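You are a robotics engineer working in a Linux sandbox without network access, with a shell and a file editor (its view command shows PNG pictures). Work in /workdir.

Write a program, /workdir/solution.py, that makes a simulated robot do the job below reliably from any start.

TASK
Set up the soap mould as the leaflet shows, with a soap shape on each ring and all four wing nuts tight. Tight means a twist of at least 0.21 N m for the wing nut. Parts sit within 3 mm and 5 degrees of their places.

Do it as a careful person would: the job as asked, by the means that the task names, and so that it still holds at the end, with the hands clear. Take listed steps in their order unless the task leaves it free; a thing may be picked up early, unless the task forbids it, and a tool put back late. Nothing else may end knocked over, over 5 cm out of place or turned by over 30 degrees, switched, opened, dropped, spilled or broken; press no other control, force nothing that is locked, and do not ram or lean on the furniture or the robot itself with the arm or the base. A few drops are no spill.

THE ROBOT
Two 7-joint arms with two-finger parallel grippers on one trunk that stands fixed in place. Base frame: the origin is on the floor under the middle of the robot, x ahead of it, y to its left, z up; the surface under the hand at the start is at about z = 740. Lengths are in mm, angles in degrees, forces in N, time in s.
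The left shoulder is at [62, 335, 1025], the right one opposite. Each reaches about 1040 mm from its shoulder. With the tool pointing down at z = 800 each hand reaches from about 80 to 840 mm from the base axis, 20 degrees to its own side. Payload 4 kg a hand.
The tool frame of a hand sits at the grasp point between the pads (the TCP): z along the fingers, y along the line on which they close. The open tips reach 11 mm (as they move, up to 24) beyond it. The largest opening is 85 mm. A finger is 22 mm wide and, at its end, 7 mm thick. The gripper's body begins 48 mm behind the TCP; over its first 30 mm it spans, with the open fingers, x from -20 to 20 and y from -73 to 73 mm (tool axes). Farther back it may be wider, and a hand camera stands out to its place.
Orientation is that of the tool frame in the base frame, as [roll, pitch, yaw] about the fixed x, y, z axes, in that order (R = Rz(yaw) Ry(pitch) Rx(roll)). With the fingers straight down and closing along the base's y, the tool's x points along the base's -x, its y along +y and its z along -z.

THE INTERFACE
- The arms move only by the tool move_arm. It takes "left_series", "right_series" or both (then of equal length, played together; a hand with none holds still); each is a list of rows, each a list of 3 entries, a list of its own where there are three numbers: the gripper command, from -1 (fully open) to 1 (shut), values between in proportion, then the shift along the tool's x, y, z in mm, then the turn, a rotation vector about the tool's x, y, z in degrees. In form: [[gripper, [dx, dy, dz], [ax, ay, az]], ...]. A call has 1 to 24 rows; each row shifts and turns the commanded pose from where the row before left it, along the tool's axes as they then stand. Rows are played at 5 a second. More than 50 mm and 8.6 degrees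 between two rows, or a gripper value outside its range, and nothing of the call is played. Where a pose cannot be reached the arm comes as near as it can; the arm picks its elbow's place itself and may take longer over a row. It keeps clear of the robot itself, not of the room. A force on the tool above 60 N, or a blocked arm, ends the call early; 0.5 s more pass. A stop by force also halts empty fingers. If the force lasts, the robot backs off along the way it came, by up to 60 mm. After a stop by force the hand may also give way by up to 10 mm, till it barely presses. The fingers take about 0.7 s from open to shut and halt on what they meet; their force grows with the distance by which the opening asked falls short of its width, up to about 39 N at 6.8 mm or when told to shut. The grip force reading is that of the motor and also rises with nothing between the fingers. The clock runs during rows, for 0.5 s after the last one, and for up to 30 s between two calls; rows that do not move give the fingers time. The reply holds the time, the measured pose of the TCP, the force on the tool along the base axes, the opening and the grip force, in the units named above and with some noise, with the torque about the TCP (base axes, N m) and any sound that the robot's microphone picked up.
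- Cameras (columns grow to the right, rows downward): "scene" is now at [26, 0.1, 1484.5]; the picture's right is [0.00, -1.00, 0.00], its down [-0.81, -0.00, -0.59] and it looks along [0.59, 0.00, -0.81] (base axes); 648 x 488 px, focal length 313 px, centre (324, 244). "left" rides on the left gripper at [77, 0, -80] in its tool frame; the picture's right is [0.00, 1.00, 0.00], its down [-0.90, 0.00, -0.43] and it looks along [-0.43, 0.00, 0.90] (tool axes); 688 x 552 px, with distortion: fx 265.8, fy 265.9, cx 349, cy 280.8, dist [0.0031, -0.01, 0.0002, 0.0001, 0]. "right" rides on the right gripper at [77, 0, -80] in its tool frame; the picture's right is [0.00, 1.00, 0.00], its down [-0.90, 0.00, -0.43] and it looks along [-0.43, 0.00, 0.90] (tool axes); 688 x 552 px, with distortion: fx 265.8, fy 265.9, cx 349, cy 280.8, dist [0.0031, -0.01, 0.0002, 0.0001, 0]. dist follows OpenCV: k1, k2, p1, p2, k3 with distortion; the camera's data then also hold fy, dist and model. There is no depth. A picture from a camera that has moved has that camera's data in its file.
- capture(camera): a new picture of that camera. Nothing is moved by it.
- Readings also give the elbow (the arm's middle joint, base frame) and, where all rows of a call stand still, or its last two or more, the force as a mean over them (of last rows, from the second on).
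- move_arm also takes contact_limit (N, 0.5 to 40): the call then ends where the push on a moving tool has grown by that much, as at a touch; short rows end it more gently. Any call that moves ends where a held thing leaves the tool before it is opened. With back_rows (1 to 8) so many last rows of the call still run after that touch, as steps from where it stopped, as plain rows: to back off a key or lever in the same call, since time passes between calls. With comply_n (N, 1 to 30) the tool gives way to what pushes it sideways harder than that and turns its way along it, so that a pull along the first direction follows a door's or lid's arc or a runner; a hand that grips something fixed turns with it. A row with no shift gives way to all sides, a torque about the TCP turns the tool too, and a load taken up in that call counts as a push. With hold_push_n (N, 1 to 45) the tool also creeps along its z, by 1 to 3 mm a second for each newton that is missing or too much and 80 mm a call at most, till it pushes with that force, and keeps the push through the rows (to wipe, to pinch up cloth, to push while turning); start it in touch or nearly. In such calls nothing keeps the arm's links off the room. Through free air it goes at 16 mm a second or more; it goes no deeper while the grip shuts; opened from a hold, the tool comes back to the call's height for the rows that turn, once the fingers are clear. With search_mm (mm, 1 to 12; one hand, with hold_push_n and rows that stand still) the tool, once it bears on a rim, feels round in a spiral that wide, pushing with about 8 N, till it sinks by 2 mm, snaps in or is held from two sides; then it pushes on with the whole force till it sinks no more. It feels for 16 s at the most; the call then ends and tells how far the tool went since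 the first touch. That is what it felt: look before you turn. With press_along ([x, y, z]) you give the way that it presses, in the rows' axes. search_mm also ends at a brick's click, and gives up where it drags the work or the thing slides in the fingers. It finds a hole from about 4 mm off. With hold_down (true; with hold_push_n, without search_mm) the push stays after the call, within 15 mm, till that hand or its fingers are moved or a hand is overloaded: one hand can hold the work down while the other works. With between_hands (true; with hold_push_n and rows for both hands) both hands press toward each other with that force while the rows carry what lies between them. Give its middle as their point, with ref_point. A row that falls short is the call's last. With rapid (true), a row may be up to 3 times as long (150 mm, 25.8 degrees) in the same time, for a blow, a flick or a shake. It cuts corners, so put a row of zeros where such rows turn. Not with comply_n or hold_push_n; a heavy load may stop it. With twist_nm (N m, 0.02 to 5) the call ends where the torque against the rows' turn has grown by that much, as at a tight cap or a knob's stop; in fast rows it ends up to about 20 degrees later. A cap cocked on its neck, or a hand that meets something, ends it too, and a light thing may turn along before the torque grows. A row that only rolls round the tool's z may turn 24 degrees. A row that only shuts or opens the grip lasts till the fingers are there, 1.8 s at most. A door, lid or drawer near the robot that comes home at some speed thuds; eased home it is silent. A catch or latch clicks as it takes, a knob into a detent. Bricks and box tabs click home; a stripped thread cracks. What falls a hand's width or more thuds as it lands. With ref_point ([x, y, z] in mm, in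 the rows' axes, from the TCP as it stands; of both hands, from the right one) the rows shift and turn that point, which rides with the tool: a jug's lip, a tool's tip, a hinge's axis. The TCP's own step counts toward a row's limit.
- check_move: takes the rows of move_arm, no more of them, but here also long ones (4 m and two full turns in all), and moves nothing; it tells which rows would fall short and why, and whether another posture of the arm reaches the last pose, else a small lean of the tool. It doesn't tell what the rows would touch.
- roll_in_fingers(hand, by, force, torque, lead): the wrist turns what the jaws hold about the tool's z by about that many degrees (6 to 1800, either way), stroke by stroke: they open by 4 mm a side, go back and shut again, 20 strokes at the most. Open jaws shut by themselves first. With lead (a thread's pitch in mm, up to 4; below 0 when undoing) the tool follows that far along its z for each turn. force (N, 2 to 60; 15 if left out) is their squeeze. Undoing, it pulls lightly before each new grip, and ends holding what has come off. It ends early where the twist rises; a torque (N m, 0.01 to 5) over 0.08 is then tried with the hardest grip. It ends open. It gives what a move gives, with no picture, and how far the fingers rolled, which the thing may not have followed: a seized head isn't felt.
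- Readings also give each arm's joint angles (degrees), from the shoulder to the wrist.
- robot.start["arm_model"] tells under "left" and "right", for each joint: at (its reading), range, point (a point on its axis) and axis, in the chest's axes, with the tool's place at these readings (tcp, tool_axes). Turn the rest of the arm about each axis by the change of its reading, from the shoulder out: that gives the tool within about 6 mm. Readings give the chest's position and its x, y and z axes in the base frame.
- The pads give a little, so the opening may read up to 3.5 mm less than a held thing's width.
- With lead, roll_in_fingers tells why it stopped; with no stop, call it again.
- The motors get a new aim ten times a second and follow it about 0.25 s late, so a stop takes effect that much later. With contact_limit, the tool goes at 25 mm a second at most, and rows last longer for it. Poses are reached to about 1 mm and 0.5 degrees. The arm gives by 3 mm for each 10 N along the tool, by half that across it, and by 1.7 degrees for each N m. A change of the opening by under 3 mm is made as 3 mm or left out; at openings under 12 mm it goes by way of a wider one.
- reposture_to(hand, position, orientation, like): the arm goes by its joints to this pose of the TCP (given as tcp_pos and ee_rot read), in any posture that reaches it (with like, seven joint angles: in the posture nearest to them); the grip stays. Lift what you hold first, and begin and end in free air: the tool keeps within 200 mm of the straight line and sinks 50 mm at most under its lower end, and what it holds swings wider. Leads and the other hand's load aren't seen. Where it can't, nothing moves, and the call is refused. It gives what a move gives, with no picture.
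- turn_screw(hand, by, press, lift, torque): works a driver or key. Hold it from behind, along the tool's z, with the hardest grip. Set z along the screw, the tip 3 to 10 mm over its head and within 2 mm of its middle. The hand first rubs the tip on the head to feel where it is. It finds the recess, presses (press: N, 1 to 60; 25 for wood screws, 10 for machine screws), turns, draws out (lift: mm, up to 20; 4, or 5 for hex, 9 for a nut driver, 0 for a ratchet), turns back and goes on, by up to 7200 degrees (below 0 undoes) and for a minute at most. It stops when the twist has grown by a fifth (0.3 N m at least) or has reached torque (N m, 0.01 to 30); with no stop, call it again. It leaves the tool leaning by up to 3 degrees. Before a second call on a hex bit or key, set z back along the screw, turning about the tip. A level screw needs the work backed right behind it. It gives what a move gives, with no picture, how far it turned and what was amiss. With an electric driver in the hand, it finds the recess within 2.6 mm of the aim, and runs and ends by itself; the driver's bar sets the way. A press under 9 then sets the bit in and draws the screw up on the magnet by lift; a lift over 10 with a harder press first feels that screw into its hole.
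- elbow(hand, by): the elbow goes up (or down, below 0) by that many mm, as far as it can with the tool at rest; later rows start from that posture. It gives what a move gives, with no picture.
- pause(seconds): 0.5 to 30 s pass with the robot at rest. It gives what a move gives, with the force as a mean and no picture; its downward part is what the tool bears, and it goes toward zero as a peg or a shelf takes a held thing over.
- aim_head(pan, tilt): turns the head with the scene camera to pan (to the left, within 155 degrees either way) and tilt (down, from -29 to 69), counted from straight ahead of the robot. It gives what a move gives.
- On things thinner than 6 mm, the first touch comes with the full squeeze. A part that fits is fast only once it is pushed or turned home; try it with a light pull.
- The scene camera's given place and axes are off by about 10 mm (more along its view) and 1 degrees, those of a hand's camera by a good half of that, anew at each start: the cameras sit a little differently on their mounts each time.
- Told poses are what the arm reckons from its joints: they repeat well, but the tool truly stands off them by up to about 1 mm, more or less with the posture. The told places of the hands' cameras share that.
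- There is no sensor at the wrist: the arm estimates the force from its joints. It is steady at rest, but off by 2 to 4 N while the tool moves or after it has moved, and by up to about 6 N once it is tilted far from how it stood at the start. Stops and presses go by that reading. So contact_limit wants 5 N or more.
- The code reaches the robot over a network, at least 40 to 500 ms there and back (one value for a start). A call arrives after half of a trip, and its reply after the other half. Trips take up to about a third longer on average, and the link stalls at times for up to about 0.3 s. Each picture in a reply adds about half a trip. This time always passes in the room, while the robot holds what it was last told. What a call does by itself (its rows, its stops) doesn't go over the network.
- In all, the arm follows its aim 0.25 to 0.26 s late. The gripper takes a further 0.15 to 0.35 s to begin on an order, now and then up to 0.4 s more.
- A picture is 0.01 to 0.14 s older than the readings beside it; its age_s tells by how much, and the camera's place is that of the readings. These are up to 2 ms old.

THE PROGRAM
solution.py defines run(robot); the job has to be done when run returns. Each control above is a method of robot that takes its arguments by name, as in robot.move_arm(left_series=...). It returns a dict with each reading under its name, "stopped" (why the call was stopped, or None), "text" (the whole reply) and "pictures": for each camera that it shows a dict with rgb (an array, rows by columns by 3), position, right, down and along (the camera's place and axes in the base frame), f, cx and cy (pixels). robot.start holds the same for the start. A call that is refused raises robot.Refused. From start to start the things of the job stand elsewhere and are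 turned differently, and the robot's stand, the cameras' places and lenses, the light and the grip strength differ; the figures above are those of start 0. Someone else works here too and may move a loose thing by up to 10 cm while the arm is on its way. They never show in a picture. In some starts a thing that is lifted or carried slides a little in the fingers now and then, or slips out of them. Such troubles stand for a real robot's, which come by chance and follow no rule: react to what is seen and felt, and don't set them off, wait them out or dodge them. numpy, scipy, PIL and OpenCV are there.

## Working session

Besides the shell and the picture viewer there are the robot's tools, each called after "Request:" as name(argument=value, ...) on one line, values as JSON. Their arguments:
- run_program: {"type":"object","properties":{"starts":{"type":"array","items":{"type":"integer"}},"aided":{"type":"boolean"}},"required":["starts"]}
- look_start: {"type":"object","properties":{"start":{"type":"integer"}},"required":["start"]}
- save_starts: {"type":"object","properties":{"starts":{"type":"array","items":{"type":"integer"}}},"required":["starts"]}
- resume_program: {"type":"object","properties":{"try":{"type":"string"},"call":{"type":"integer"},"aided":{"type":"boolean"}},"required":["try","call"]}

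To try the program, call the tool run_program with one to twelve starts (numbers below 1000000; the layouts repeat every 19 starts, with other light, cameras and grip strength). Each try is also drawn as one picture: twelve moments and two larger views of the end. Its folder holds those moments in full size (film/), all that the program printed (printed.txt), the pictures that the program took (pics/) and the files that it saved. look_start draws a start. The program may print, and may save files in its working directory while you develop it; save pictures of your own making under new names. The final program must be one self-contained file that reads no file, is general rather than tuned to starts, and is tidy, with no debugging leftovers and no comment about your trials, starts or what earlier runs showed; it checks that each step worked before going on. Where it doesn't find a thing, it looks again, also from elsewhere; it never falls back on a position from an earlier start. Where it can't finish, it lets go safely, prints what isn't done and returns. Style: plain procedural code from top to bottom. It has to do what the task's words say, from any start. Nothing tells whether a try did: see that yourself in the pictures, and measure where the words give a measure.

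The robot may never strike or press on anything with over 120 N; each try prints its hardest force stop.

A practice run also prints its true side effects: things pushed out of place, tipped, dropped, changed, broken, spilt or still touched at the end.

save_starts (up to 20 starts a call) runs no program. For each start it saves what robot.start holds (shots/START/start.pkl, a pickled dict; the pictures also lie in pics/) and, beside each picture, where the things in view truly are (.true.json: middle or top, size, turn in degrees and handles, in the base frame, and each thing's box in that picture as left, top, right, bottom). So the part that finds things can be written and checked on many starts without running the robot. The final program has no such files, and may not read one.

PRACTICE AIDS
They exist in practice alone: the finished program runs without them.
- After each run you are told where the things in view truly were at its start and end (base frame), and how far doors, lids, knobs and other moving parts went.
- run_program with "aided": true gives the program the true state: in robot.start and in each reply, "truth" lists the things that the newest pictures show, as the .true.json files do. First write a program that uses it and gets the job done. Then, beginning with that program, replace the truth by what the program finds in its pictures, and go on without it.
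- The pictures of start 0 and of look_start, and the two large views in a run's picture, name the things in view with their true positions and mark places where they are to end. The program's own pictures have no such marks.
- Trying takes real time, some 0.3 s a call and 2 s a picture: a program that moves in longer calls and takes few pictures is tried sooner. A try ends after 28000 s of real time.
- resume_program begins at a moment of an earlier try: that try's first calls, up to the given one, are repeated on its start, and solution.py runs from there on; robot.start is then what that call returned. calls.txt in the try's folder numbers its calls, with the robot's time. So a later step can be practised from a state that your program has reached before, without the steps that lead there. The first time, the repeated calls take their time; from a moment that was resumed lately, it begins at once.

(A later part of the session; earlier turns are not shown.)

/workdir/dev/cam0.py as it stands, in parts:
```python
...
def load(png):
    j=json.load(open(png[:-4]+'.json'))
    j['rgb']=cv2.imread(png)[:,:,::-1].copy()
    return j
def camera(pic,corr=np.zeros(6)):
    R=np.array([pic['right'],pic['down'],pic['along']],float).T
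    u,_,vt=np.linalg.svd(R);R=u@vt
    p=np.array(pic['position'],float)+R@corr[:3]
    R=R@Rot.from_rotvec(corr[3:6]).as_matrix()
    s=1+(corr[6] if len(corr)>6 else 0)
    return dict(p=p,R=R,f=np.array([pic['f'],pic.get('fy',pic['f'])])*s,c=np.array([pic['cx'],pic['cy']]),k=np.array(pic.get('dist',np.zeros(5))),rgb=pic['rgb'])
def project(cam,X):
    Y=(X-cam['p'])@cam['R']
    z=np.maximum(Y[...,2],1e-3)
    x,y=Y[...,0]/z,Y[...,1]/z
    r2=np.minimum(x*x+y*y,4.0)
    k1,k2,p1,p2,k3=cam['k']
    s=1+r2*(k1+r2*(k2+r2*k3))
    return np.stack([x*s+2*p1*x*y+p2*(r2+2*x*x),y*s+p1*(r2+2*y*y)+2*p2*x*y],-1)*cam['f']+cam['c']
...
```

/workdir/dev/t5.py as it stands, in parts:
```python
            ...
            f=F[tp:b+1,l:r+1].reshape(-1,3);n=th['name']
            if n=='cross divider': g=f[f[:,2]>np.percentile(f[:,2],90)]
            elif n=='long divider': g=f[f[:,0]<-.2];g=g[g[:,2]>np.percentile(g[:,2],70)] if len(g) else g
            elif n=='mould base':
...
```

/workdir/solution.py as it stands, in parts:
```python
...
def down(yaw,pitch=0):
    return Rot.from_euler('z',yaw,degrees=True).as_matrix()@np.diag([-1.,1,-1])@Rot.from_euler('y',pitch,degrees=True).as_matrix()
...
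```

View /workdir/dev/g.png

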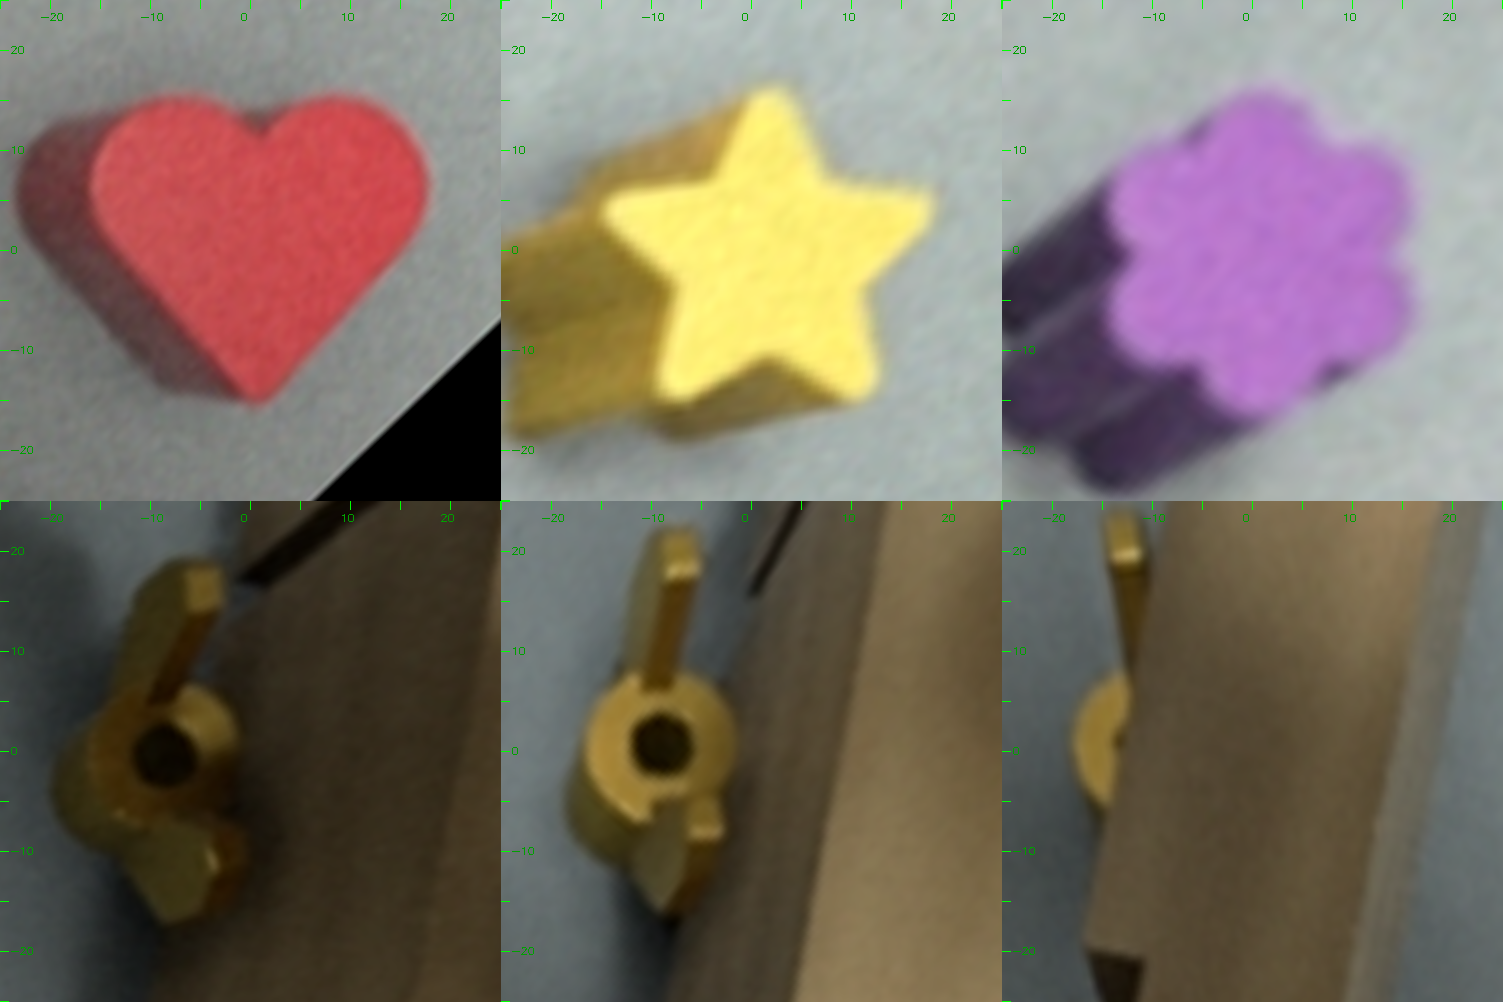

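```bash
cd /workdir; cat > dev/t7.py <<'E'
import sys; sys.path.insert(0,'dev')
from cam0 import *
import glob
CL=np.r_[4.75,.26,-1.31,np.radians([-.21,.5,-.08])]
# tool->camera constancy
for n in 'a1 b620_0 c440_49 c530_260'.split():
    pass
def boxes(w):
    tip=24.3-57.15*(1-np.sqrt(1-((w/2-5)/57.15)**2))
    B=[(-38,-40,-130,38,40,-48)]
    for b in [(-11,w/2,tip-38,11,w/2+7.5,tip),(-8,w/2,tip-38,8,w/2+15,tip-14),(-20,w/4+8,-55,20,w/2+22,tip-36),(-14,w/2,-70,14,w/4+52,tip-44)]:
        B+=[b,(b[0],-b[4],b[2],b[3],-b[1],b[5])]
    return B
o=[]
for i,w in zip((57,59,62,64,66,68),(85.2,64.4,42.4,21.2,8.8,0)):
    cam=camera(load('runs/004_start0/pics/%03d_left.png'%i),CL)
    p=np.array([541.8,31.3,899.4]);R=Rot.from_euler('xyz',[-179.7,-0.1,180.0],degrees=True).as_matrix()
    if i==57: print((camera(load('runs/004_start0/pics/%03d_left.png'%i))['p']-p)@R)
    im=cv2.resize((255*(cam['rgb']/255)**.6).astype(np.uint8),None,fx=1.3,fy=1.3)
    for b in boxes(w):
        C=np.array([[b[i],b[1+j],b[2+k]] for i in(0,3) for j in(0,3) for k in(0,3)],float)
        for a in range(8):
            for m in(1,2,4):
                if not a&m:
                    L=C[a]+(C[a|m]-C[a])*np.linspace(0,1,10)[:,None];X=L@R.T+p
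                    X=X[(X-cam['p'])@cam['R'][:,2]>15]
                    if len(X)>1: cv2.polylines(im,[(project(cam,X)*1.3).astype(np.int32)],False,(0,255,0),1)
    o.append(im[370:])
cv2.imwrite('dev/g.png',np.vstack([np.hstack(o[i:i+2]) for i in(0,2,4)])[:,:,::-1])
E
python3 dev/t7.py
```

```text
[ 75.83898737  -1.01660567 -79.56352498]
```

View /workdir/dev/g.png

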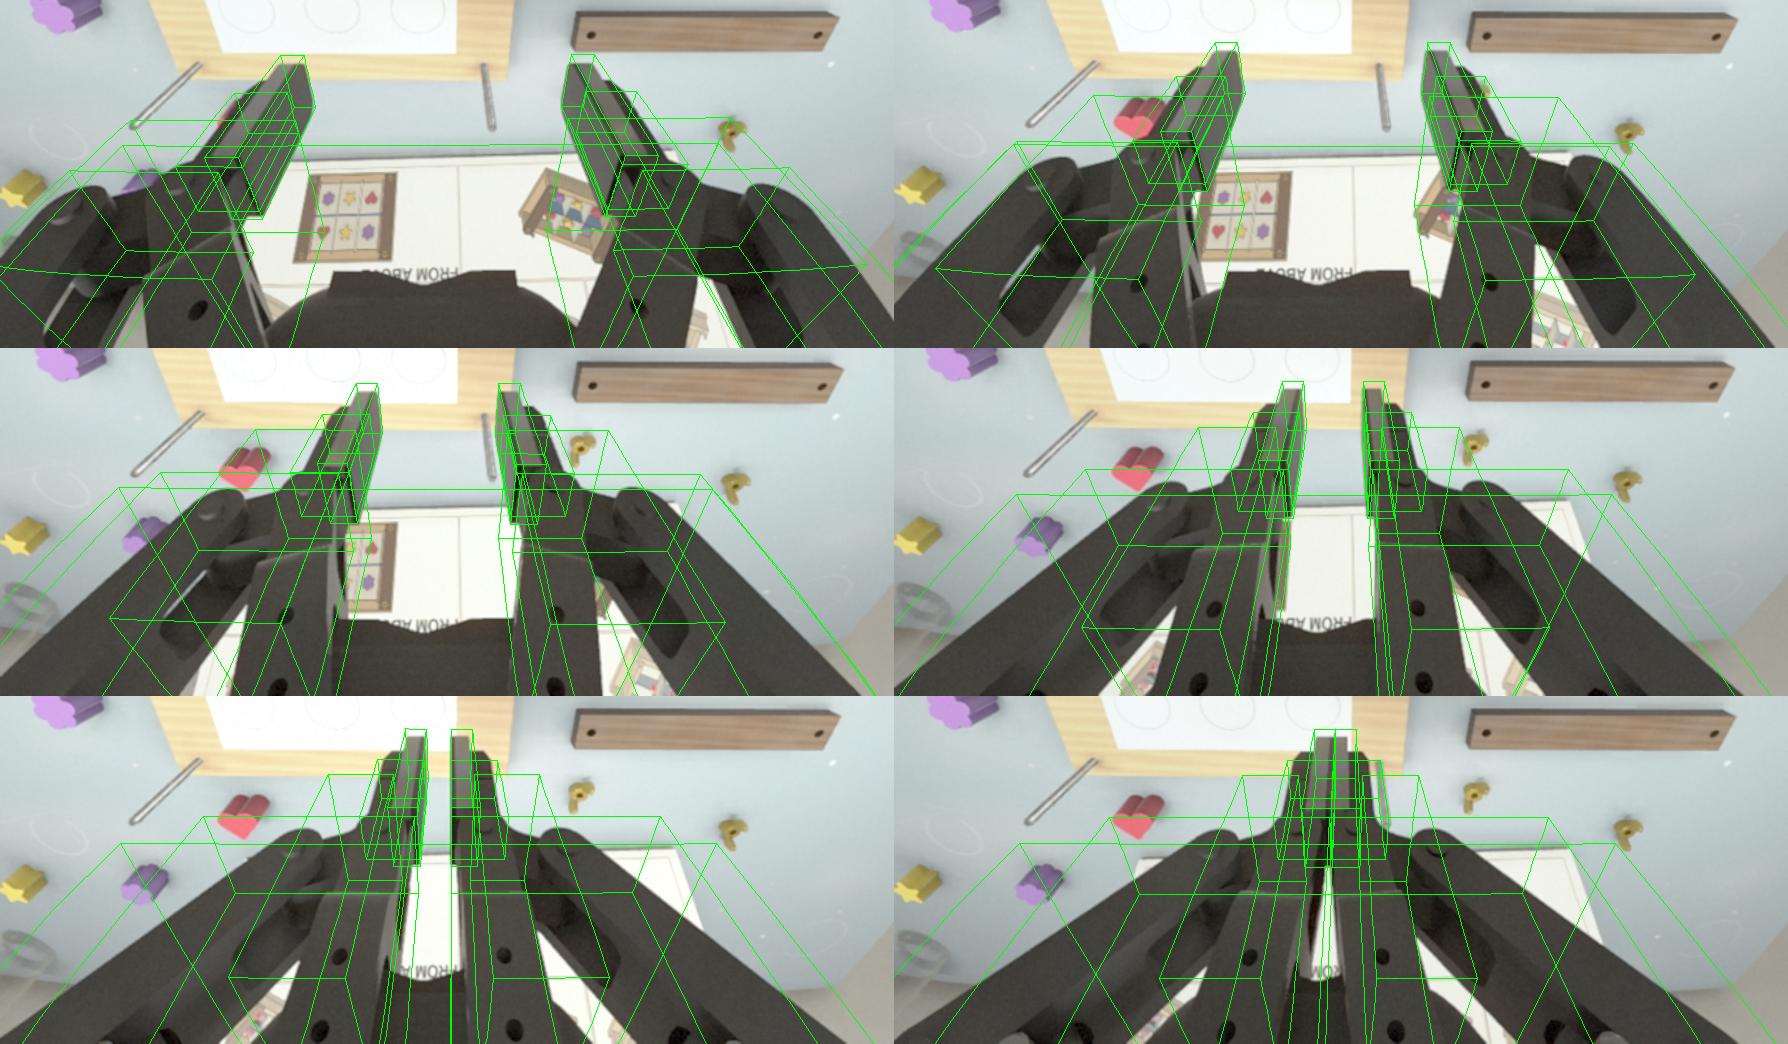

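```bash
cd /workdir; cat > dev/t8.py <<'E'
import sys; sys.path.insert(0,'dev')
from cam0 import *
from scipy.optimize import least_squares
CL=np.r_[4.75,.26,-1.31,np.radians([-.21,.5,-.08])]
def un(u,v): return (688-.5-(u+.5)/2.2,552-.5-(v+.5)/2.2)
c6=camera(load('runs/003_start0/pics/006_left.png'),CL);c9=camera(load('runs/003_start0/pics/009_left.png'),CL)
# params: x,y,yaw,lean,halfwidth,z0, frame corners
obs=[(c6,'bl',un(153,765)),(c6,'br',un(1152,740)),(c9,'br',un(1037,643)),(c6,'tr',un(1062,30)),
(c6,'f1',un(797,562)),(c6,'f2',un(996,559)),(c6,'f3',un(999,718)),(c6,'f4',un(800,724)),(c9,'f1',un(642,444)),(c9,'f2',un(863,442)),(c9,'f3',un(868,618)),(c9,'f4',un(645,623)),
(c6,'g',un(657,324)),(c9,'g',un(488,182))]
obs=[o for o in obs if o[1]!='tr']
def pts(x):
    X,Y,yaw,lean,hw,z0,a,b,c,d,g1,g2=x
    R=Rot.from_euler('z',yaw,degrees=True).as_matrix()
    f=lambda u,v: np.array([X,Y,z0])+R@[v*np.sin(np.radians(lean)),-u,v*np.cos(np.radians(lean))]
    return dict(bl=f(-hw,0),br=f(hw,0),f1=f(a,d),f2=f(b,d),f3=f(b,c),f4=f(a,c),g=f(g1,g2)),f
r=least_squares(lambda x:np.concatenate([project(c,pts(x)[0][k])-uv for c,k,uv in obs]),[760,20,0,25,200,742,60,150,10,90,0,180])
print(r.x.round(1),np.abs(r.fun).max())
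f=pts(r.x)[1];u,v=np.meshgrid(np.arange(-230,230,.8),np.arange(340,-20,-.8))
X=f(0,0)+u[...,None]*(f(1,0)-f(0,0))+v[...,None]*(f(0,1)-f(0,0))
o=[]
for c in (camera(load('runs/003_start0/pics/004_left.png'),CL),camera(load('runs/003_start0/pics/034_scene.png'))):
    uv=project(c,X).astype(np.float32);im=cv2.remap(c['rgb'],uv[...,0],uv[...,1],cv2.INTER_CUBIC)
    for y in range(0,340,20): cv2.putText(im,'-'+str(y),(0,int((340-y)/.8)+3),0,.35,(0,255,0))
    o.append(im)
cv2.imwrite('dev/g.png',np.hstack(o)[:,:,::-1])
E
python3 dev/t8.py
```

```text
[753.1  41.5   2.3  29.2 210.8 744.3  58.6 144.2  11.   79.4   1.7 180.8] 0.6025515565186765
```

View /workdir/dev/g.png

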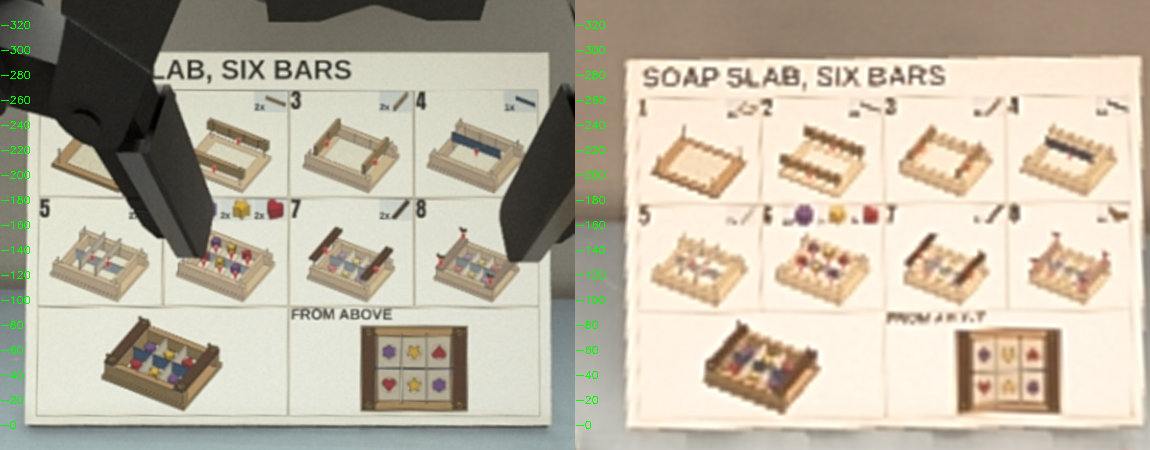

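```bash
mkdir -p /workdir/src; cd /workdir; cat > src/a_parts.py <<'E'
"""Sets up the soap mould as its leaflet shows.

The hand cameras are calibrated on the mould base. Each part is then found by its
colour and outline, measured by fitting its edges, gripped, measured again in the
hand, lined up over its place and felt home. Lengths are in mm, angles in degrees.
"""
import cv2
import numpy as np
from scipy.optimize import least_squares
from scipy.spatial.transform import Rotation

TABLE = 740.0       # height of the table top
FLOOR = 18.0        # heights from here on are over the underside of the mould base
RIM = 58.0
STUD_TOP = 83.0
RACK = 8.0          # how far the rack holds its parts over the table
STUDS = [(x, y) for x in (-112, 112) for y in (-90, 90)]
HANDS = ('left', 'right')
SIDE = {'left': 1, 'right': -1}

arms = {}           # what is known of each arm and its camera
things = []         # what is known of the things on the table


class Trouble(Exception):
    """A step did not work."""


# ---------------------------------------------------------------- poses

def frame(position=(0, 0, 0), yaw=0.0, pitch=0.0):
    pose = np.eye(4)
    pose[:3, :3] = Rotation.from_euler('yz', [pitch, yaw], degrees=True).as_matrix()
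    pose[:3, 3] = position
    return pose


def tool_frame(position, azimuth, lean=0.0):
    """Fingers down with the camera on the side of azimuth; a lean turns its view away from them."""
    return frame(position, azimuth, -lean) @ np.diag([1.0, -1, -1, 1])


def apply(pose, points):
    return np.asarray(points, float) @ pose[:3, :3].T + pose[:3, 3]


def inverse(pose):
    return np.linalg.inv(pose)


def shifted(pose, shift):
    return frame(shift) @ pose


def raised(pose, height):
    return shifted(pose, (0, 0, height))


def twisted(pose, twist):
    """The pose after a shift and a turn (radians) about its own origin, both in base axes."""
    result = shifted(pose, twist[:3])
    result[:3, :3] = Rotation.from_rotvec(twist[3:]).as_matrix() @ pose[:3, :3]
    return result


def twist_between(start, end):
    turn = Rotation.from_matrix(end[:3, :3] @ start[:3, :3].T).as_rotvec()
    return np.r_[end[:3, 3] - start[:3, 3], turn]


def yaw_of(pose):
    return np.degrees(np.arctan2(pose[1, 0], pose[0, 0]))


def wrap(angle, period=360.0):
    return (angle + period / 2) % period - period / 2


def apart(a, b):
    return np.linalg.norm(a[:2, 3] - b[:2, 3])


# ---------------------------------------------------------------- the parts
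# A part's frame has its origin under its middle, x along its length and z up.

def rectangle(x, y):
    return np.array([(-x, -y), (x, -y), (x, y), (-x, y)], float)


def arc(x, y, radius, start=0, end=360, count=20):
    angles = np.radians(np.linspace(start, end, count, endpoint=end - start < 360))
    return np.c_[x + radius * np.cos(angles), y + radius * np.sin(angles)]


def turned_copies(points, count):
    spatial = np.c_[points, np.zeros(len(points))]
    return np.vstack([apply(frame(yaw=360 * k / count), spatial)[:, :2] for k in range(count)])


def loop(outline, z, weight=1.0):
    """Edges round an outline, as rows of start, end and weight."""
    points = np.c_[outline, np.full(len(outline), z)]
    return np.c_[points, np.roll(points, -1, 0), np.full(len(points), weight)]


def prism(outline, low, high, low_weight=0.3):
    count = len(outline)
    uprights = np.c_[outline, np.full(count, low), outline, np.full(count, high), np.full(count, 0.6)]
    return np.vstack([loop(outline, high), loop(outline, low, low_weight), uprights])


def plate(profile, half_thickness):
    """Edges of an upright plate with this side view."""
    edges = prism(np.array(profile, float), -half_thickness, half_thickness)[:, [0, 2, 1, 3, 5, 4, 6]]
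    edges[:, 6] = np.where(np.maximum(edges[:, 2], edges[:, 5]) > 0, 1.0, 0.3)
    return edges


def part(top, height, colour, period, edges, solids, posts=()):
    """top: outline seen from above; period: the turn after which it looks the same;
    solids: boxes that hide what lies behind them; posts: upright cylinders."""
    return dict(top=top, height=height, colour=colour, period=period, edges=edges,
                solids=np.array(solids, float), posts=posts)


def wall(half_length, half_width, grooves, holes):
    outline = [(-half_length, -half_width), (half_length, -half_width), (half_length, half_width)]
    solids, last = [(-half_length, -half_width, 0, half_length, half_width - 5, 40)], half_length
    for middle, half in grooves:
        outline += [(middle + half, half_width), (middle + half, half_width - 5),
                    (middle - half, half_width - 5), (middle - half, half_width)]
        solids.append((middle + half, 0, 0, last, half_width, 40))
        last = middle - half
    outline.append((-half_length, half_width))
    solids.append((-half_length, 0, 0, last, half_width, 40))
    edges = np.vstack([prism(np.array(outline, float), 0, 40)] + [loop(arc(x, 0, 3.5), 40) for x in holes])
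    return part(rectangle(half_length, half_width), 40, 'pine', 360, edges, solids)


def soap(outline, colour, period):
    middles = (outline + np.roll(outline, -1, 0)) / 2
    core = [(min(x, 0), min(y, 0), 0, max(x, 0), max(y, 0), 24) for x, y in middles[::3] * 0.9]
    edges = np.vstack([loop(outline, 24), loop(outline, 0, 0.3)])
    return part(outline, 24, colour, period, edges, core + [(-6, -6, 0, 6, 6, 24)])


WING = [(6, 2), (14, 7), (16.5, 12), (15, 16), (12, 17), (6, 8)]
LEAN = np.radians(30)
SHEET = [(v * np.sin(LEAN), u, 4 + v * np.cos(LEAN)) for u, v in ((-210, 0), (210, 0), (210, 297), (-210, 297))]
PARTS = {
    'base': part(rectangle(132, 106), FLOOR, 'busy', 180,
                 np.vstack([loop(rectangle(90, 79), FLOOR + 0.3), loop(rectangle(131.4, 105.4), FLOOR - 0.5, 0.7)]),
                 [(-131, -105, 0, 131, 105, FLOOR - 1)], [(x, y, 3, FLOOR + 3, STUD_TOP - 2) for x, y in STUDS]),
    'leaflet': part(rectangle(40, 210) + (40, 0), 4, 'white', 360,
                    np.c_[SHEET, np.roll(SHEET, -1, 0), np.ones(4)],
                    [(k * 15 + 15, -210, 0, 170, 210, k * 26 + 26) for k in range(10)]),
    'long wall': wall(127, 10, [(97, 6.5), (31, 2.5), (-31, 2.5), (-97, 6.5)], (-112, 112)),
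    'end wall': wall(84, 6, [(0, 2.5)], ()),
    'long divider': part(rectangle(95, 2), 40, 'blue', 180,
                         plate([(-95, 0), (95, 0), (95, 40), (33.5, 40), (33.5, 19.5), (28.5, 19.5), (28.5, 40),
                                (-28.5, 40), (-28.5, 19.5), (-33.5, 19.5), (-33.5, 40), (-95, 40)], 2),
                         [(-95, -2, 0, 95, 2, 19.5), (-95, -2, 0, -33.5, 2, 40), (33.5, -2, 0, 95, 2, 40),
                          (-28.5, -2, 0, 28.5, 2, 40)]),
    'cross divider': part(rectangle(84, 2), 40, 'white', 180,
                          plate([(-84, 0), (-2.5, 0), (-2.5, 20.5), (2.5, 20.5), (2.5, 0), (84, 0), (84, 40),
                                 (-84, 40)], 2), [(-84, -2, 0, 84, 2, 40)]),
    'clamp bar': part(rectangle(101, 16), 12, 'brown', 180,
                      np.vstack([prism(rectangle(100.9, 15.9), 0, 12), loop(arc(-90, 0, 3.75), 12),
                                 loop(arc(90, 0, 3.75), 12)]), [(-100.9, -15.9, 0, 100.9, 15.9, 12)]),
    'heart': soap(np.vstack([[(0, -15.5)], arc(8, 6.5, 9, -42, 150, 12), arc(-8, 6.5, 9, 30, 222, 12)]), 'red', 360),
    'star': soap(turned_copies(np.vstack([arc(0, 14.9, 2.1, 20, 160, 4), [(-5.5, 7.5)]]), 5), 'yellow', 72),
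    'flower': soap(turned_copies(arc(0, 10.3, 6.2, 4, 176, 7)[:-1], 6), 'purple', 60),
    'wing nut': part(np.array([(-16, -2), (-6, -3), (-4, -7), (4, -7), (6, -3), (16, -2), (16, 2), (6, 3), (4, 7),
                               (-4, 7), (-6, 3), (-16, 2)], float), 8, 'brass', 180,
                     np.vstack([loop(arc(0, 0, 7), 8), loop(arc(0, 0, 3), 8), plate(WING, 1.5),
                                plate(np.array(WING) * (-1, 1), 1.5)]),
                     [(-5, -5, 0, 5, 5, 8), (7, -1.5, 6, 14, 1.5, 12), (-14, -1.5, 6, -7, 1.5, 12)],
                     [(0, 0, 7, 1, 7)]),
}
SOAPS = ('heart', 'star', 'flower')


def finger_tip(opening):
    """How far the tips reach beyond the TCP."""
    return 24.3 - 57.15 * (1 - np.sqrt(1 - ((opening / 2 - 5) / 57.15) ** 2))


def hand_boxes(opening):
    """The gripper as boxes in the tool frame."""
    tip, inner = finger_tip(opening), opening / 2
    finger = [(-11, inner, tip - 38, 11, inner + 7.5, tip), (-8, inner, tip - 38, 8, inner + 14, tip - 15),
              (-18, inner / 2 + 10, -60, 18, inner + 22, tip - 40), (-12, inner, -75, 12, inner / 2 + 52, tip - 44)]
    mirrored = [(x0, -y1, z0, x1, -y0, z1) for x0, y0, z0, x1, y1, z1 in finger]
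    return np.array(finger + mirrored + [(-24, -40, -75, 24, 40, -48)])


def corners(box):
    return np.array([(box[i], box[j], box[k]) for i in (0, 3) for j in (1, 4) for k in (2, 5)], float)


def thing(kind, pose):
    return dict(kind=kind, pose=pose, placed=False)


def all_of(*kinds):
    return [t for t in things if t['kind'] in kinds]


def loose(kind):
    return [t for t in all_of(kind) if not t['placed']]


def mould():
    """The base and all that is set on it."""
    return all_of('base') + [t for t in things if t['placed']]


def others(*left_out):
    return [t for t in things if not any(t is gone for gone in left_out)]


E
cat > src/b_arms.py <<'E'
# ---------------------------------------------------------------- the arms

ELBOW_BIAS = {'left': 5.0, 'right': 20.0}   # keeps the right elbow in, off the room's wall
CARRY = TABLE + 150                         # height of the TCP on its ways
STILL = [0.0, 0.0, 0.0]


def note(reply):
    for hand in HANDS:
        pose = frame(reply[hand + '_tcp_pos'])
        pose[:3, :3] = Rotation.from_euler('xyz', reply[hand + '_ee_rot'], degrees=True).as_matrix()
        arms[hand].update(tool=pose, joints=np.array(reply[hand + '_joint angles']),
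                          width=reply[hand + '_grip_width'], force=np.array(reply[hand + '_wrist_force']),
                          torque=np.array(reply[hand + '_wrist_torque']))
    return reply


def forward(hand, joints):
    """The tool's pose, and each joint's axis and a point on it."""
    model, pose, axes, points = arms[hand]['model'], arms[hand]['chest'], [], []
    given = np.array(model['axis']) / np.linalg.norm(model['axis'], axis=1)[:, None]
    turns = Rotation.from_rotvec(given * np.radians(joints - model['at'])[:, None]).as_matrix()
    for axis, point, turn in zip(given, np.array(model['point']), turns):
        axes.append(pose[:3, :3] @ axis)
        points.append(apply(pose, point))
        step = np.eye(4)
        step[:3, :3], step[:3, 3] = turn, point - turn @ point
        pose = pose @ step
    tool = np.eye(4)
    tool[:3, :3], tool[:3, 3] = np.array(model['tool_axes']).T, model['tcp']
    return pose @ tool, np.array(axes), np.array(points)


def bearing(hand, pose):
    """The direction from the shoulder to the wrist."""
    offset = apply(pose, (0, 0, -310)) - arms[hand]['shoulder']
    return np.degrees(np.arctan2(offset[1], offset[0]))


def wrist_turn(hand, pose):
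    """How far the camera is turned from pointing away from the shoulder, in the last joint's sense."""
    return -SIDE[hand] * wrap(yaw_of(pose) - bearing(hand, pose))


def present_turn(hand):
    last = arms[hand]['joints'][6]
    return last + wrap(wrist_turn(hand, arms[hand]['tool']) - last)


def posture(hand, pose):
    """Joint angles with the elbow up, and how near they come to a limit (below 0: out of reach)."""
    turn = wrist_turn(hand, pose)
    joints = np.array([-SIDE[hand] * bearing(hand, pose), 35, ELBOW_BIAS[hand] - 0.24 * turn, 85, 0, 60, turn])
    for _ in range(25):
        tool, axes, points = forward(hand, joints)
        error = twist_between(tool, pose) * (1, 1, 1, 300, 300, 300)
        if np.linalg.norm(error) < 0.5:
            break
        jacobian = np.vstack([np.cross(axes, tool[:3, 3] - points).T, 300 * axes.T])
        jacobian[:, 2] = 0
        step = np.linalg.solve(jacobian.T @ jacobian + 25 * np.eye(7), jacobian.T @ error)
        joints = joints + np.degrees(np.clip(step, -0.4, 0.4))
    limits = np.array(arms[hand]['model']['range'])
    margin = np.minimum(joints - limits[:, 0], limits[:, 1] - joints).min()
    return joints, margin - np.linalg.norm(error)


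def grip_for(opening):
    return float(np.clip(1 - 2 * opening / 85, -1, 1))


def steps_to(start, end, turn=None, length=45.0, angle=8.0):
    """Poses on the straight way, turning about the vertical by turn if it is given."""
    turn = wrap(yaw_of(end) - yaw_of(start)) if turn is None else turn
    rest = Rotation.from_matrix((frame(yaw=turn) @ start)[:3, :3].T @ end[:3, :3]).as_rotvec()
    shift = end[:3, 3] - start[:3, 3]
    count = int(max(1, np.ceil(np.linalg.norm(shift) / length),
                    np.ceil((abs(turn) + np.degrees(np.linalg.norm(rest))) / angle)))
    poses = []
    for share in np.arange(1, count + 1) / count:
        pose = frame(start[:3, 3] + share * shift, share * turn)
        pose[:3, :3] = pose[:3, :3] @ start[:3, :3] @ Rotation.from_rotvec(share * rest).as_matrix()
        poses.append(pose)
    return poses


def play(robot, hand, rows, **options):
    for first in range(0, len(rows), 24):
        reply = note(robot.move_arm(**{hand + '_series': rows[first:first + 24]}, **options))
        if reply['stopped']:
            break
    return reply


def follow(robot, hand, poses, **options):
    rows, last = [], arms[hand]['tool']
    for pose in poses:
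        step = inverse(last) @ pose
        turn = Rotation.from_matrix(step[:3, :3]).as_rotvec(degrees=True)
        rows.append([arms[hand]['grip'], step[:3, 3].tolist(), turn.tolist()])
        last = pose
    return play(robot, hand, rows, **options)


def move(robot, hand, goal, length=45.0, **options):
    return follow(robot, hand, steps_to(arms[hand]['tool'], goal, length=length), **options)


def set_grip(robot, hand, opening):
    arms[hand]['grip'] = grip_for(opening)
    return play(robot, hand, [[arms[hand]['grip'], STILL, STILL]])


def way_to(hand, goal):
    """Up, back from the leaflet, across with the wrist turning the way it can, forward and down."""
    start = arms[hand]['tool']
    turn = (bearing(hand, goal) - SIDE[hand] * wrist_turn(hand, goal)
            - bearing(hand, start) + SIDE[hand] * present_turn(hand))
    front = min([t['pose'][0, 3] - 90 for t in all_of('leaflet')], default=np.inf)
    if apart(start, goal) < 60 and abs(turn) < 30:
        front = np.inf
    high = [raised(pose, max(0, CARRY - pose[2, 3])) for pose in (start, goal)]
    back = [shifted(pose, (min(0, front - pose[0, 3]), 0, 0)) for pose in high]
    across = steps_to(back[0], back[1], turn, length=40)
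    shoulder = arms[hand]['shoulder'][:2]
    near = min([290] + [np.linalg.norm(pose[:2, 3] - shoulder) for pose in back])
    for pose in across:
        offset = pose[:2, 3] - shoulder
        pose[:2, 3] = shoulder + offset * max(1, near / np.linalg.norm(offset))
    poses = []
    for leg in (steps_to(start, high[0]), steps_to(high[0], back[0]), across, steps_to(back[1], high[1]),
                steps_to(high[1], goal)):
        last = poses[-1] if poses else start
        if len(leg) > 1 or not np.allclose(leg[0], last, atol=1e-3):
            poses += ([last] if poses else []) + leg
    return poses or [goal]


def travel(robot, hand, goal):
    """Goes to a pose through free air, with the other hand out of the way."""
    other = HANDS[hand == 'left']
    if not arms[other]['parked']:
        park(robot, other)
    arms[hand]['parked'] = False
    for _ in range(3):
        reply = follow(robot, hand, way_to(hand, goal))
        miss = twist_between(arms[hand]['tool'], goal)
        if reply['stopped'] or np.linalg.norm(miss * (1, 1, 1, 150, 150, 150)) < 12:
            return reply
    raise Trouble('the %s hand cannot get to %s' % (hand, goal[:3, 3].round()))


def rest_pose(hand):
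    return tool_frame((370, SIDE[hand] * 335 + 60 * (hand == 'left'), 1030), 90)


def straighten(robot, hand, pose):
    """Takes the planned posture at this pose."""
    angles = Rotation.from_matrix(pose[:3, :3]).as_euler('xyz', degrees=True)
    note(robot.reposture_to(hand=hand, position=pose[:3, 3].tolist(), orientation=angles.tolist(),
                            like=posture(hand, pose)[0].tolist()))


def park(robot, hand):
    follow(robot, hand, way_to(hand, rest_pose(hand)))
    arms[hand]['parked'] = True


E
cat > src/c_see.py <<'E'
# ---------------------------------------------------------------- seeing

# Hue, its tolerance, the saturation that counts in full and the least brightness, against the table's.
COLOURS = {'pine': (-60, 16, 0.22, -0.25), 'brown': (-33, 15, 0.2, -0.75), 'blue': (135, 30, 0.18, -0.6),
           'red': (4, 16, 0.45, -0.7), 'yellow': (-80, 14, 0.5, -0.35), 'purple': (50, 20, 0.3, -0.7),
           'brass': (-74, 20, 0.3, -1.6)}


def camera_pose(picture):
    pose = frame(picture['position'])
    pose[:3, :3] = Rotation.from_matrix(np.array([picture[k] for k in ('right', 'down', 'along')]).T).as_matrix()
    return pose


def look(robot, hand):
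    picture = robot.capture(camera=hand)['pictures'][hand]
    told = camera_pose(picture)
    rgb = picture['rgb'].astype(np.float32)
    view = dict(hand=hand, told=told, pose=told @ arms[hand]['fix'], tool=told @ inverse(arms[hand]['mount']),
                focal=np.array([picture['f'], picture['fy']]), centre=np.array([picture['cx'], picture['cy']]),
                dist=picture['dist'], width=arms[hand]['width'], rgb=rgb,
                light=cv2.GaussianBlur((rgb / 255) ** 2.2, (0, 0), 0.7))
    view['clear'] = clear_of_hand(view)
    return view


def project(view, points):
    local = apply(inverse(view['pose']), points)
    depth = np.maximum(local[..., 2], 1.0)
    x, y = local[..., 0] / depth, local[..., 1] / depth
    r2 = np.minimum(x * x + y * y, 3.5)
    k1, k2, p1, p2, k3 = view['dist']
    scale = 1 + r2 * (k1 + r2 * (k2 + r2 * k3))
    return np.stack([x * scale + 2 * p1 * x * y + p2 * (r2 + 2 * x * x),
                     y * scale + p1 * (r2 + 2 * y * y) + 2 * p2 * x * y], -1) * view['focal'] + view['centre']


def sample(image, pixels, how=cv2.INTER_LINEAR):
    pixels = np.clip(pixels, -1e4, 1e4).astype(np.float32)
    return cv2.remap(image, pixels[..., 0], pixels[..., 1], how)


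def blank(mask, view, pose, boxes, margin):
    """Strikes boxes from a mask of the picture."""
    for box in boxes:
        points = apply(pose, corners(box))
        if apply(inverse(view['pose']), points)[:, 2].min() > 5:
            ends = np.linspace(points[:, None], points[None], 4).reshape(-1, 3)
            hull = cv2.convexHull(np.clip(project(view, ends), -3000, 3000).round().astype(np.int32))
            cv2.fillConvexPoly(mask, hull, 0)
            cv2.polylines(mask, [hull], True, 0, 2 * margin + 1)


def clear_of_hand(view):
    mask = np.zeros(view['rgb'].shape[:2], np.uint8)
    mask[4:-4, 4:-4] = 1
    blank(mask, view, view['tool'], hand_boxes(view['width']), 2 if arms[view['hand']]['calibrated'] else 20)
    return mask


def tones(view):
    """Redness, blueness and brightness of each pixel, as logarithms against the table's."""
    if 'tones' not in view:
        log = np.log(cv2.GaussianBlur(view['rgb'], (0, 0), 0.8) + 6)
        values = np.dstack([log[..., 0] - log[..., 1], log[..., 2] - log[..., 1], log.max(2)])
        lit = values[(view['clear'] > 0) & (values[..., 2] > 4.4) & (values[..., 2] < 5.54)][::7]
        arm = arms[view['hand']]
        if 'table' not in arm:
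            cool = lit[:, 1] - lit[:, 0]
            arm['table'] = np.median(lit[cool > np.percentile(cool, 85) - 0.08], 0)
        like = lit[np.linalg.norm(lit[:, :2] - arm['table'][:2], axis=1) < 0.05]
        view['tones'] = values - (np.median(like, 0) if len(like) > 1500 else arm['table'])
    return view['tones']


def likeness(view, colour):
    """How much each pixel looks like this colour, from 0 to 1."""
    red, blue, bright = np.moveaxis(tones(view), 2, 0)
    saturation = np.hypot(red, blue)
    if colour == 'white':
        return np.clip(1.6 - saturation / 0.15, 0, 1) * np.clip((bright + 0.3) / 0.7, 0, 1)
    if colour == 'busy':
        return np.maximum(np.clip(saturation / 0.12 - 0.7, 0, 1), np.clip(bright / 0.12 - 1, 0, 1))
    hue, tolerance, full, darkest = COLOURS[colour]
    off = wrap(np.degrees(np.arctan2(blue, red)) - hue) / tolerance
    return (np.exp(-0.5 * off ** 4) * np.clip(2 * saturation / full - 1, 0, 1)
            * np.clip((bright - darkest) / 0.25 + 0.3, 0, 1)).astype(np.float32)


def hidden(points, eye, bodies):
    covered = np.zeros(len(points), bool)
    for body in bodies:
        local, solids = inverse(body['pose']), PARTS[body['kind']]['solids']
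        origin = apply(local, eye)
        rays = (apply(local, points) - origin + 1e-9)[:, None]
        low, high = (solids[:, :3] + 0.15 - origin) / rays, (solids[:, 3:] - 0.15 - origin) / rays
        enter, leave = np.minimum(low, high).max(2), np.maximum(low, high).min(2)
        covered |= ((enter < leave) & (enter < 1) & (leave > 0)).any(1)
    return covered


def edge_points(view, body):
    """Points a few pixels apart along a body's edges, with their directions and weights."""
    model, eye = PARTS[body['kind']], view['pose'][:3, 3]
    edges = [model['edges']]
    for x, y, radius, low, high in model['posts']:
        sight = (x, y) - apply(inverse(body['pose']), eye)[:2]
        across = np.array([-sight[1], sight[0]]) * radius / max(np.linalg.norm(sight), 1)
        edges += [[*side, low, *side, high, 0.7] for side in ((x, y) + across, (x, y) - across)]
    edges = np.vstack(edges)
    starts, spans = apply(body['pose'], edges[:, :3]), (edges[:, 3:6] - edges[:, :3]) @ body['pose'][:3, :3].T
    sights = starts + spans / 2 - eye
    pixels = np.linalg.norm(np.cross(spans, sights), axis=1) * view['focal'][0] / (sights ** 2).sum(1)
    counts = np.clip(pixels / 3, 1, 120).astype(int)
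    index = np.repeat(np.arange(len(edges)), counts)
    shares = np.concatenate([(np.arange(n) + 0.5) / n for n in counts])
    weights = edges[:, 6] * np.minimum(pixels / 3, 1)
    directions = spans / np.linalg.norm(spans, axis=1)[:, None]
    return starts[index] + spans[index] * shares[:, None], directions[index], weights[index]


def trace(view, bodies, blockers, reach):
    """How strongly the picture changes across the bodies' visible edges, up to reach pixels to each side."""
    points, directions, weights = map(np.concatenate, zip(*[edge_points(view, body) for body in bodies]))
    pixels = project(view, points)
    seen = sample(view['clear'], pixels[None], cv2.INTER_NEAREST)[0] > 0
    near = [body for body in blockers if apart(body['pose'], bodies[0]['pose']) < 330]
    seen[seen] = ~hidden(points[seen], view['pose'][:3, 3], bodies + near)
    if seen.sum() < 8:
        return None
    points, directions, weights, pixels = points[seen], directions[seen], weights[seen], pixels[seen]
    along = project(view, points + 0.2 * directions) - pixels
    along /= np.linalg.norm(along, axis=1)[:, None] + 1e-9
    normal = np.c_[-along[:, 1], along[:, 0]]
    gain = np.stack([((project(view, points + 0.1 * axis) - pixels) * normal).sum(1) * 10 for axis in np.eye(3)], 1)
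    offsets = np.arange(-np.ceil(reach) - 1.5, np.ceil(reach) + 1.6, 0.5)
    lines = pixels[:, None] + normal[:, None] * offsets[:, None]
    profile = sum(sample(view['light'], lines + side * along[:, None], cv2.INTER_CUBIC) for side in (-1, 0, 1)) / 3
    change = np.linalg.norm(profile[:, 3:] - profile[:, :-3], axis=2)
    level = np.maximum(profile[:, 3:] + profile[:, :-3], 0).mean(2) / 2 + 0.01
    strength = np.clip(change / level ** 0.6 / 0.16 - 0.15, 0, 1)
    strength *= sample(view['clear'], (lines[:, 3:] + lines[:, :-3]) / 2, cv2.INTER_NEAREST)
    arm = points - bodies[0]['pose'][:3, 3]
    return dict(offsets=(offsets[3:] + offsets[:-3]) / 2, change=change, strength=strength, weights=weights,
                jacobian=np.c_[gain, np.cross(arm, gain)], pixels=pixels, normal=normal)


def nearest_edges(traced, reach):
    """For each point the offset of the likeliest edge in the picture, and that edge's strength."""
    change, offsets = traced['change'], traced['offsets']
    peaks = (change[:, 1:-1] > change[:, :-2]) & (change[:, 1:-1] >= change[:, 2:])
    score = peaks * traced['strength'][:, 1:-1] * np.exp(-0.5 * (offsets[1:-1] / (0.6 * reach)) ** 2)
    rows, best = np.arange(len(change)), score.argmax(1) + 1
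    before, peak, after = (change[rows, best + k] for k in (-1, 0, 1))
    fine = np.clip(0.25 * (before - after) / np.minimum(before - 2 * peak + after, -1e-9), -0.5, 0.5)
    return offsets[best] + fine, traced['strength'][rows, best] * (score.max(1) > 0)


def move_bodies(bodies, twist):
    change = twisted(bodies[0]['pose'], twist) @ inverse(bodies[0]['pose'])
    for body in bodies:
        body['pose'] = change @ body['pose']


def sweep(views, bodies, blockers, shift, turn):
    """Moves the bodies over the table, by up to this shift and turn, to where most of their edges show."""
    nearest = min(np.linalg.norm(view['pose'][:3, 3] - bodies[0]['pose'][:3, 3]) for view in views)
    size = np.abs(PARTS[bodies[0]['kind']]['top']).max()
    scale = 1.2 * views[0]['focal'][0] / max(nearest - PARTS[bodies[0]['kind']]['height'], 80)
    swing = np.radians(turn) * size
    step = max(1.2 / scale, shift / 10, swing / 8)
    shifts, swings = (np.arange(-round(limit / step), round(limit / step) + 1) * step for limit in (shift, swing))
    grid = np.stack(np.meshgrid(shifts, shifts, swings / size), -1).reshape(-1, 3)
    score = np.zeros(len(grid))
    for view in views:
        traced = trace(view, bodies, blockers, min(60, (1.4 * shift + swing) * scale))
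        if traced:
            change, offsets = traced['change'], traced['offsets']
            crests = traced['strength'] * (change >= cv2.dilate(change, np.ones((1, 3), np.uint8)))
            spread = 2 * int(step * scale) + 1
            crests = cv2.blur(cv2.dilate(crests, np.ones((1, spread), np.uint8)), (spread, 1))
            rows = np.arange(0, len(crests), 1 + len(crests) // 400)
            moved = grid @ traced['jacobian'][rows][:, [0, 1, 5]].T
            columns = np.clip(((moved - offsets[0]) * 2).round().astype(int), 0, len(offsets) - 1)
            score += crests[rows, columns] @ traced['weights'][rows] * len(crests) / len(rows)
    distance = ((grid * (1, 1, size)) ** 2).sum(1) / (2 * shift ** 2 + swing ** 2)
    x, y, angle = grid[np.argmax(score * (1 - 0.1 * distance))]
    move_bodies(bodies, np.array([x, y, 0, 0, 0, angle]))


def fit(views, bodies, blockers, slack, reaches=(5, 3, 2, 1.5)):
    """Moves the bodies as one onto their edges in the pictures. slack: how far each of x, y, z and the
    turns about them may be off. Returns the share of their visible edges that the pictures bear out."""
    start, support = bodies[0]['pose'], 0.0
    prior = np.diag(1 / (np.r_[slack[:3], np.radians(slack[3:])] + 1e-6) ** 2)
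    for reach in reaches:
        traces = [t for t in (trace(view, bodies, blockers, reach) for view in views) if t]
        if not traces:
            return 0.0
        offsets, strengths = map(np.concatenate, zip(*[nearest_edges(t, reach) for t in traces]))
        jacobian, weights = (np.concatenate([t[key] for t in traces]) for key in ('jacobian', 'weights'))
        so_far, twist = twist_between(start, bodies[0]['pose']), np.zeros(6)
        for width in (0.6 * reach, 0.4 * reach, 0.25 * reach, 0.25 * reach):
            trust = 4 * weights * strengths / (1 + ((offsets - jacobian @ twist) / width) ** 2) ** 2
            twist = np.linalg.solve(jacobian.T @ (jacobian * trust[:, None]) + prior,
                                    jacobian.T @ (trust * offsets) - prior @ so_far)
        move_bodies(bodies, twist)
        agrees = (np.abs(offsets - jacobian @ twist) < 0.8) * np.minimum(2 * strengths, 1)
        support = agrees @ weights / (weights.sum() + 3)
    return support


ON_TABLE = (10, 10, 0, 0, 0, 10)


def plan_view(views, colour, known, centre, span, height, step):
    """The pictures' likeness to a colour on a level plane, with known things struck out."""
    xs, ys = (centre[k] + np.arange(-span[k], span[k] + step / 2, step) for k in (0, 1))
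    grid = np.dstack([*np.meshgrid(xs, ys), np.full((len(ys), len(xs)), height)])
    total, weights = 0, 1e-9
    for view in views:
        mask = view['clear'].copy()
        for body in known:
            model = PARTS[body['kind']]
            posts = [(x - r, y - r, low, x + r, y + r, high) for x, y, r, low, high in model['posts']]
            blank(mask, view, body['pose'], list(model['solids']) + posts, 2)
        pixels, sights = project(view, grid), view['pose'][:3, 3] - grid
        distance = np.linalg.norm(sights, axis=2)
        weight = sample(mask, pixels, cv2.INTER_NEAREST) * (sights[..., 2] / distance) ** 6 * (300 / distance) ** 2
        total, weights = total + weight * sample(likeness(view, colour), pixels), weights + weight
    return (total / weights).astype(np.float32), xs, ys


def stencil(kind, yaw, step):
    """A filter for the part's top against a band around it."""
    top = PARTS[kind]['top']
    outline = apply(frame(yaw=yaw), np.c_[top, np.zeros(len(top))])[:, :2] / step
    band = int(8 / step)
    half = np.abs(outline).max(0).astype(int) + band + 2
    inside = np.zeros(2 * half[::-1] + 1, np.uint8)
    cv2.fillPoly(inside, [((outline + half) * 16).round().astype(np.int32)], 1, shift=4)
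    around = cv2.dilate(inside, cv2.getStructuringElement(cv2.MORPH_ELLIPSE, (2 * band + 1,) * 2)) - inside
    return (inside / inside.sum() - around / around.sum()).astype(np.float32)


def sightings(kind, views, known, centre, span, count):
    """The likeliest places of a part by its colour and outline, best first, with their scores."""
    model = PARTS[kind]
    size = np.abs(model['top']).max()
    step = 1.5 if size < 30 or max(span) < 200 else 2.5
    scene, xs, ys = plan_view(views, model['colour'], known, centre, np.add(span, size), TABLE + model['height'], step)
    yaws = np.arange(-30, 31, 3) if kind == 'leaflet' else np.arange(
        0, model['period'] if size < 30 else 180, 12 if size < 30 else 2.5)
    best, best_yaw = np.full(scene.shape, -1.0, np.float32), np.zeros(scene.shape)
    for yaw in yaws:
        score = cv2.filter2D(scene, -1, stencil(kind, yaw, step), borderType=cv2.BORDER_CONSTANT)
        best_yaw[score > best] = yaw
        best = np.maximum(best, score)
    best *= np.outer(np.abs(ys - centre[1]) <= span[1], np.abs(xs - centre[0]) <= span[0])
    found = []
    for _ in range(count):
        row, column = np.unravel_index(best.argmax(), best.shape)
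        pose = frame((xs[column], ys[row], TABLE), best_yaw[row, column])
        found.append((float(best[row, column]), pose))
        room = rectangle(*(np.abs(model['top']).max(0) + 12))
        outline = (apply(pose, np.c_[room, np.zeros(4)])[:, :2] - (xs[0], ys[0])) / step
        cv2.fillPoly(best, [outline.round().astype(np.int32)], 0)
    return found


def measure(kind, pose, views, known, shift=10):
    """The part that fits best near this pose, either way round and on the table or in the rack."""
    model, results = PARTS[kind], []
    small = np.abs(model['top']).max() < 30
    views = sorted(views, key=lambda view: apart(view['pose'], pose))[:3]
    for height in (0, RACK) if kind in ('end wall', 'long divider', 'cross divider') else (0,):
        for turn in (0, 180) if kind.endswith('wall') else (0,):
            body = thing(kind, frame((*pose[:2, 3], TABLE + height), yaw_of(pose) + turn))
            sweep(views, [body], known, shift, 20 if small else 3)
            results.append((fit(views, [body], known, ON_TABLE), body))
    return max(results, key=lambda result: result[0])


E
cat > src/d_survey.py <<'E'
# ---------------------------------------------------------------- getting to know the table

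KIT = {'long wall': 2, 'clamp bar': 2, 'end wall': 2, 'long divider': 1, 'cross divider': 2,
       'heart': 2, 'flower': 2, 'star': 2, 'wing nut': 4}
WHOLE_TABLE = ((530, 0), (370, 720))
CAMERA = np.array([77.0, 0, -80])


def wake(robot):
    start = robot.start
    chest = frame(start['chest position'])
    chest[:3, :3] = np.array(start['chest axes']).T
    things.clear()
    for hand in HANDS:
        model = start['arm_model'][hand]
        arms[hand] = dict(model=model, chest=chest, shoulder=apply(chest, model['point'][1]), grip=-1.0,
                          fix=np.eye(4), calibrated=False, parked=True)
    note(start)
    for hand in HANDS:
        arms[hand]['mount'] = inverse(arms[hand]['tool']) @ camera_pose(start['pictures'][hand])
    for hand in HANDS[::-1]:
        straighten(robot, hand, rest_pose(hand))


def with_camera_at(position, azimuth, lean=0.0):
    pose = tool_frame(STILL, azimuth, lean)
    return shifted(pose, position - apply(pose, CAMERA))


def look_over_table(robot, hand):
    views = []
    spots = {'left': [(400, 580, 90, 5), (450, 330, 90, 5), (380, 130, 90, 0)],
             'right': [(380, -230, 90, -15), (450, -200, 90, 5), (450, 20, 90, 5)]}
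    for x, y, azimuth, lean in spots[hand]:
        travel(robot, hand, with_camera_at((x, y, TABLE + 370), azimuth, lean))
        views.append(look(robot, hand))
    return views


def find_base(views):
    for _, pose in sightings('base', views, [], *WHOLE_TABLE, 3):
        nearest = min(views, key=lambda view: apart(view['pose'], pose))
        for turn in (0, 90):
            support, base = measure('base', pose @ frame(yaw=turn), [nearest], [], 25)
            if support > 0.5:
                return base
    raise Trouble('the mould base is not to be seen')


def calibrate(robot, hand, base, earlier):
    """Finds how the camera sits on the hand, from views of the base from all sides."""
    arm, views = arms[hand], []
    middle = apply(base['pose'], (0, 0, FLOOR))
    outward = bearing(hand, tool_frame(middle, 0))
    for turn, height in ((90, 230), (0, 190), (-90, 230)):
        azimuth = outward + turn
        spot = middle + apply(frame(yaw=azimuth), (50, 0, height))
        travel(robot, hand, with_camera_at(spot, azimuth, 5))
        views.append(look(robot, hand))
    marks = np.c_[rectangle(130, 100), np.full(4, FLOOR)]
    for shift in (16, 3):
        seen = []
        for view in views:
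            body = thing('base', base['pose'])
            sweep([view], [body], [], shift, 2)
            if fit([view], [body], [], (10, 10, 10, 3, 3, 3), (8, 5, 3, 2, 1.5)) > 0.5:
                seen.append((view['told'], apply(inverse(view['pose']) @ body['pose'], marks)))
        if len(seen) < 3:
            raise Trouble('the %s camera cannot be calibrated' % hand)

        def misfit(x):
            place = apply(frame((x[6], x[7], TABLE), x[8]), marks)
            fix = twisted(np.eye(4), x[:6])
            return np.concatenate([(apply(told @ fix, points) - place).ravel() for told, points in seen])

        result = least_squares(misfit, np.r_[np.zeros(6), base['pose'][:2, 3], yaw_of(base['pose'])])
        base['pose'] = frame((*result.x[6:8], TABLE), result.x[8])
        arm.update(fix=twisted(np.eye(4), result.x[:6]), calibrated=True)
        for view in views + earlier:
            view['pose'] = view['told'] @ arm['fix']
            view['clear'] = clear_of_hand(view)
    print('%s camera calibrated to %.2f mm' % (hand, result.fun.std()))
    return views


def find_all(kind, views, count, centre, span):
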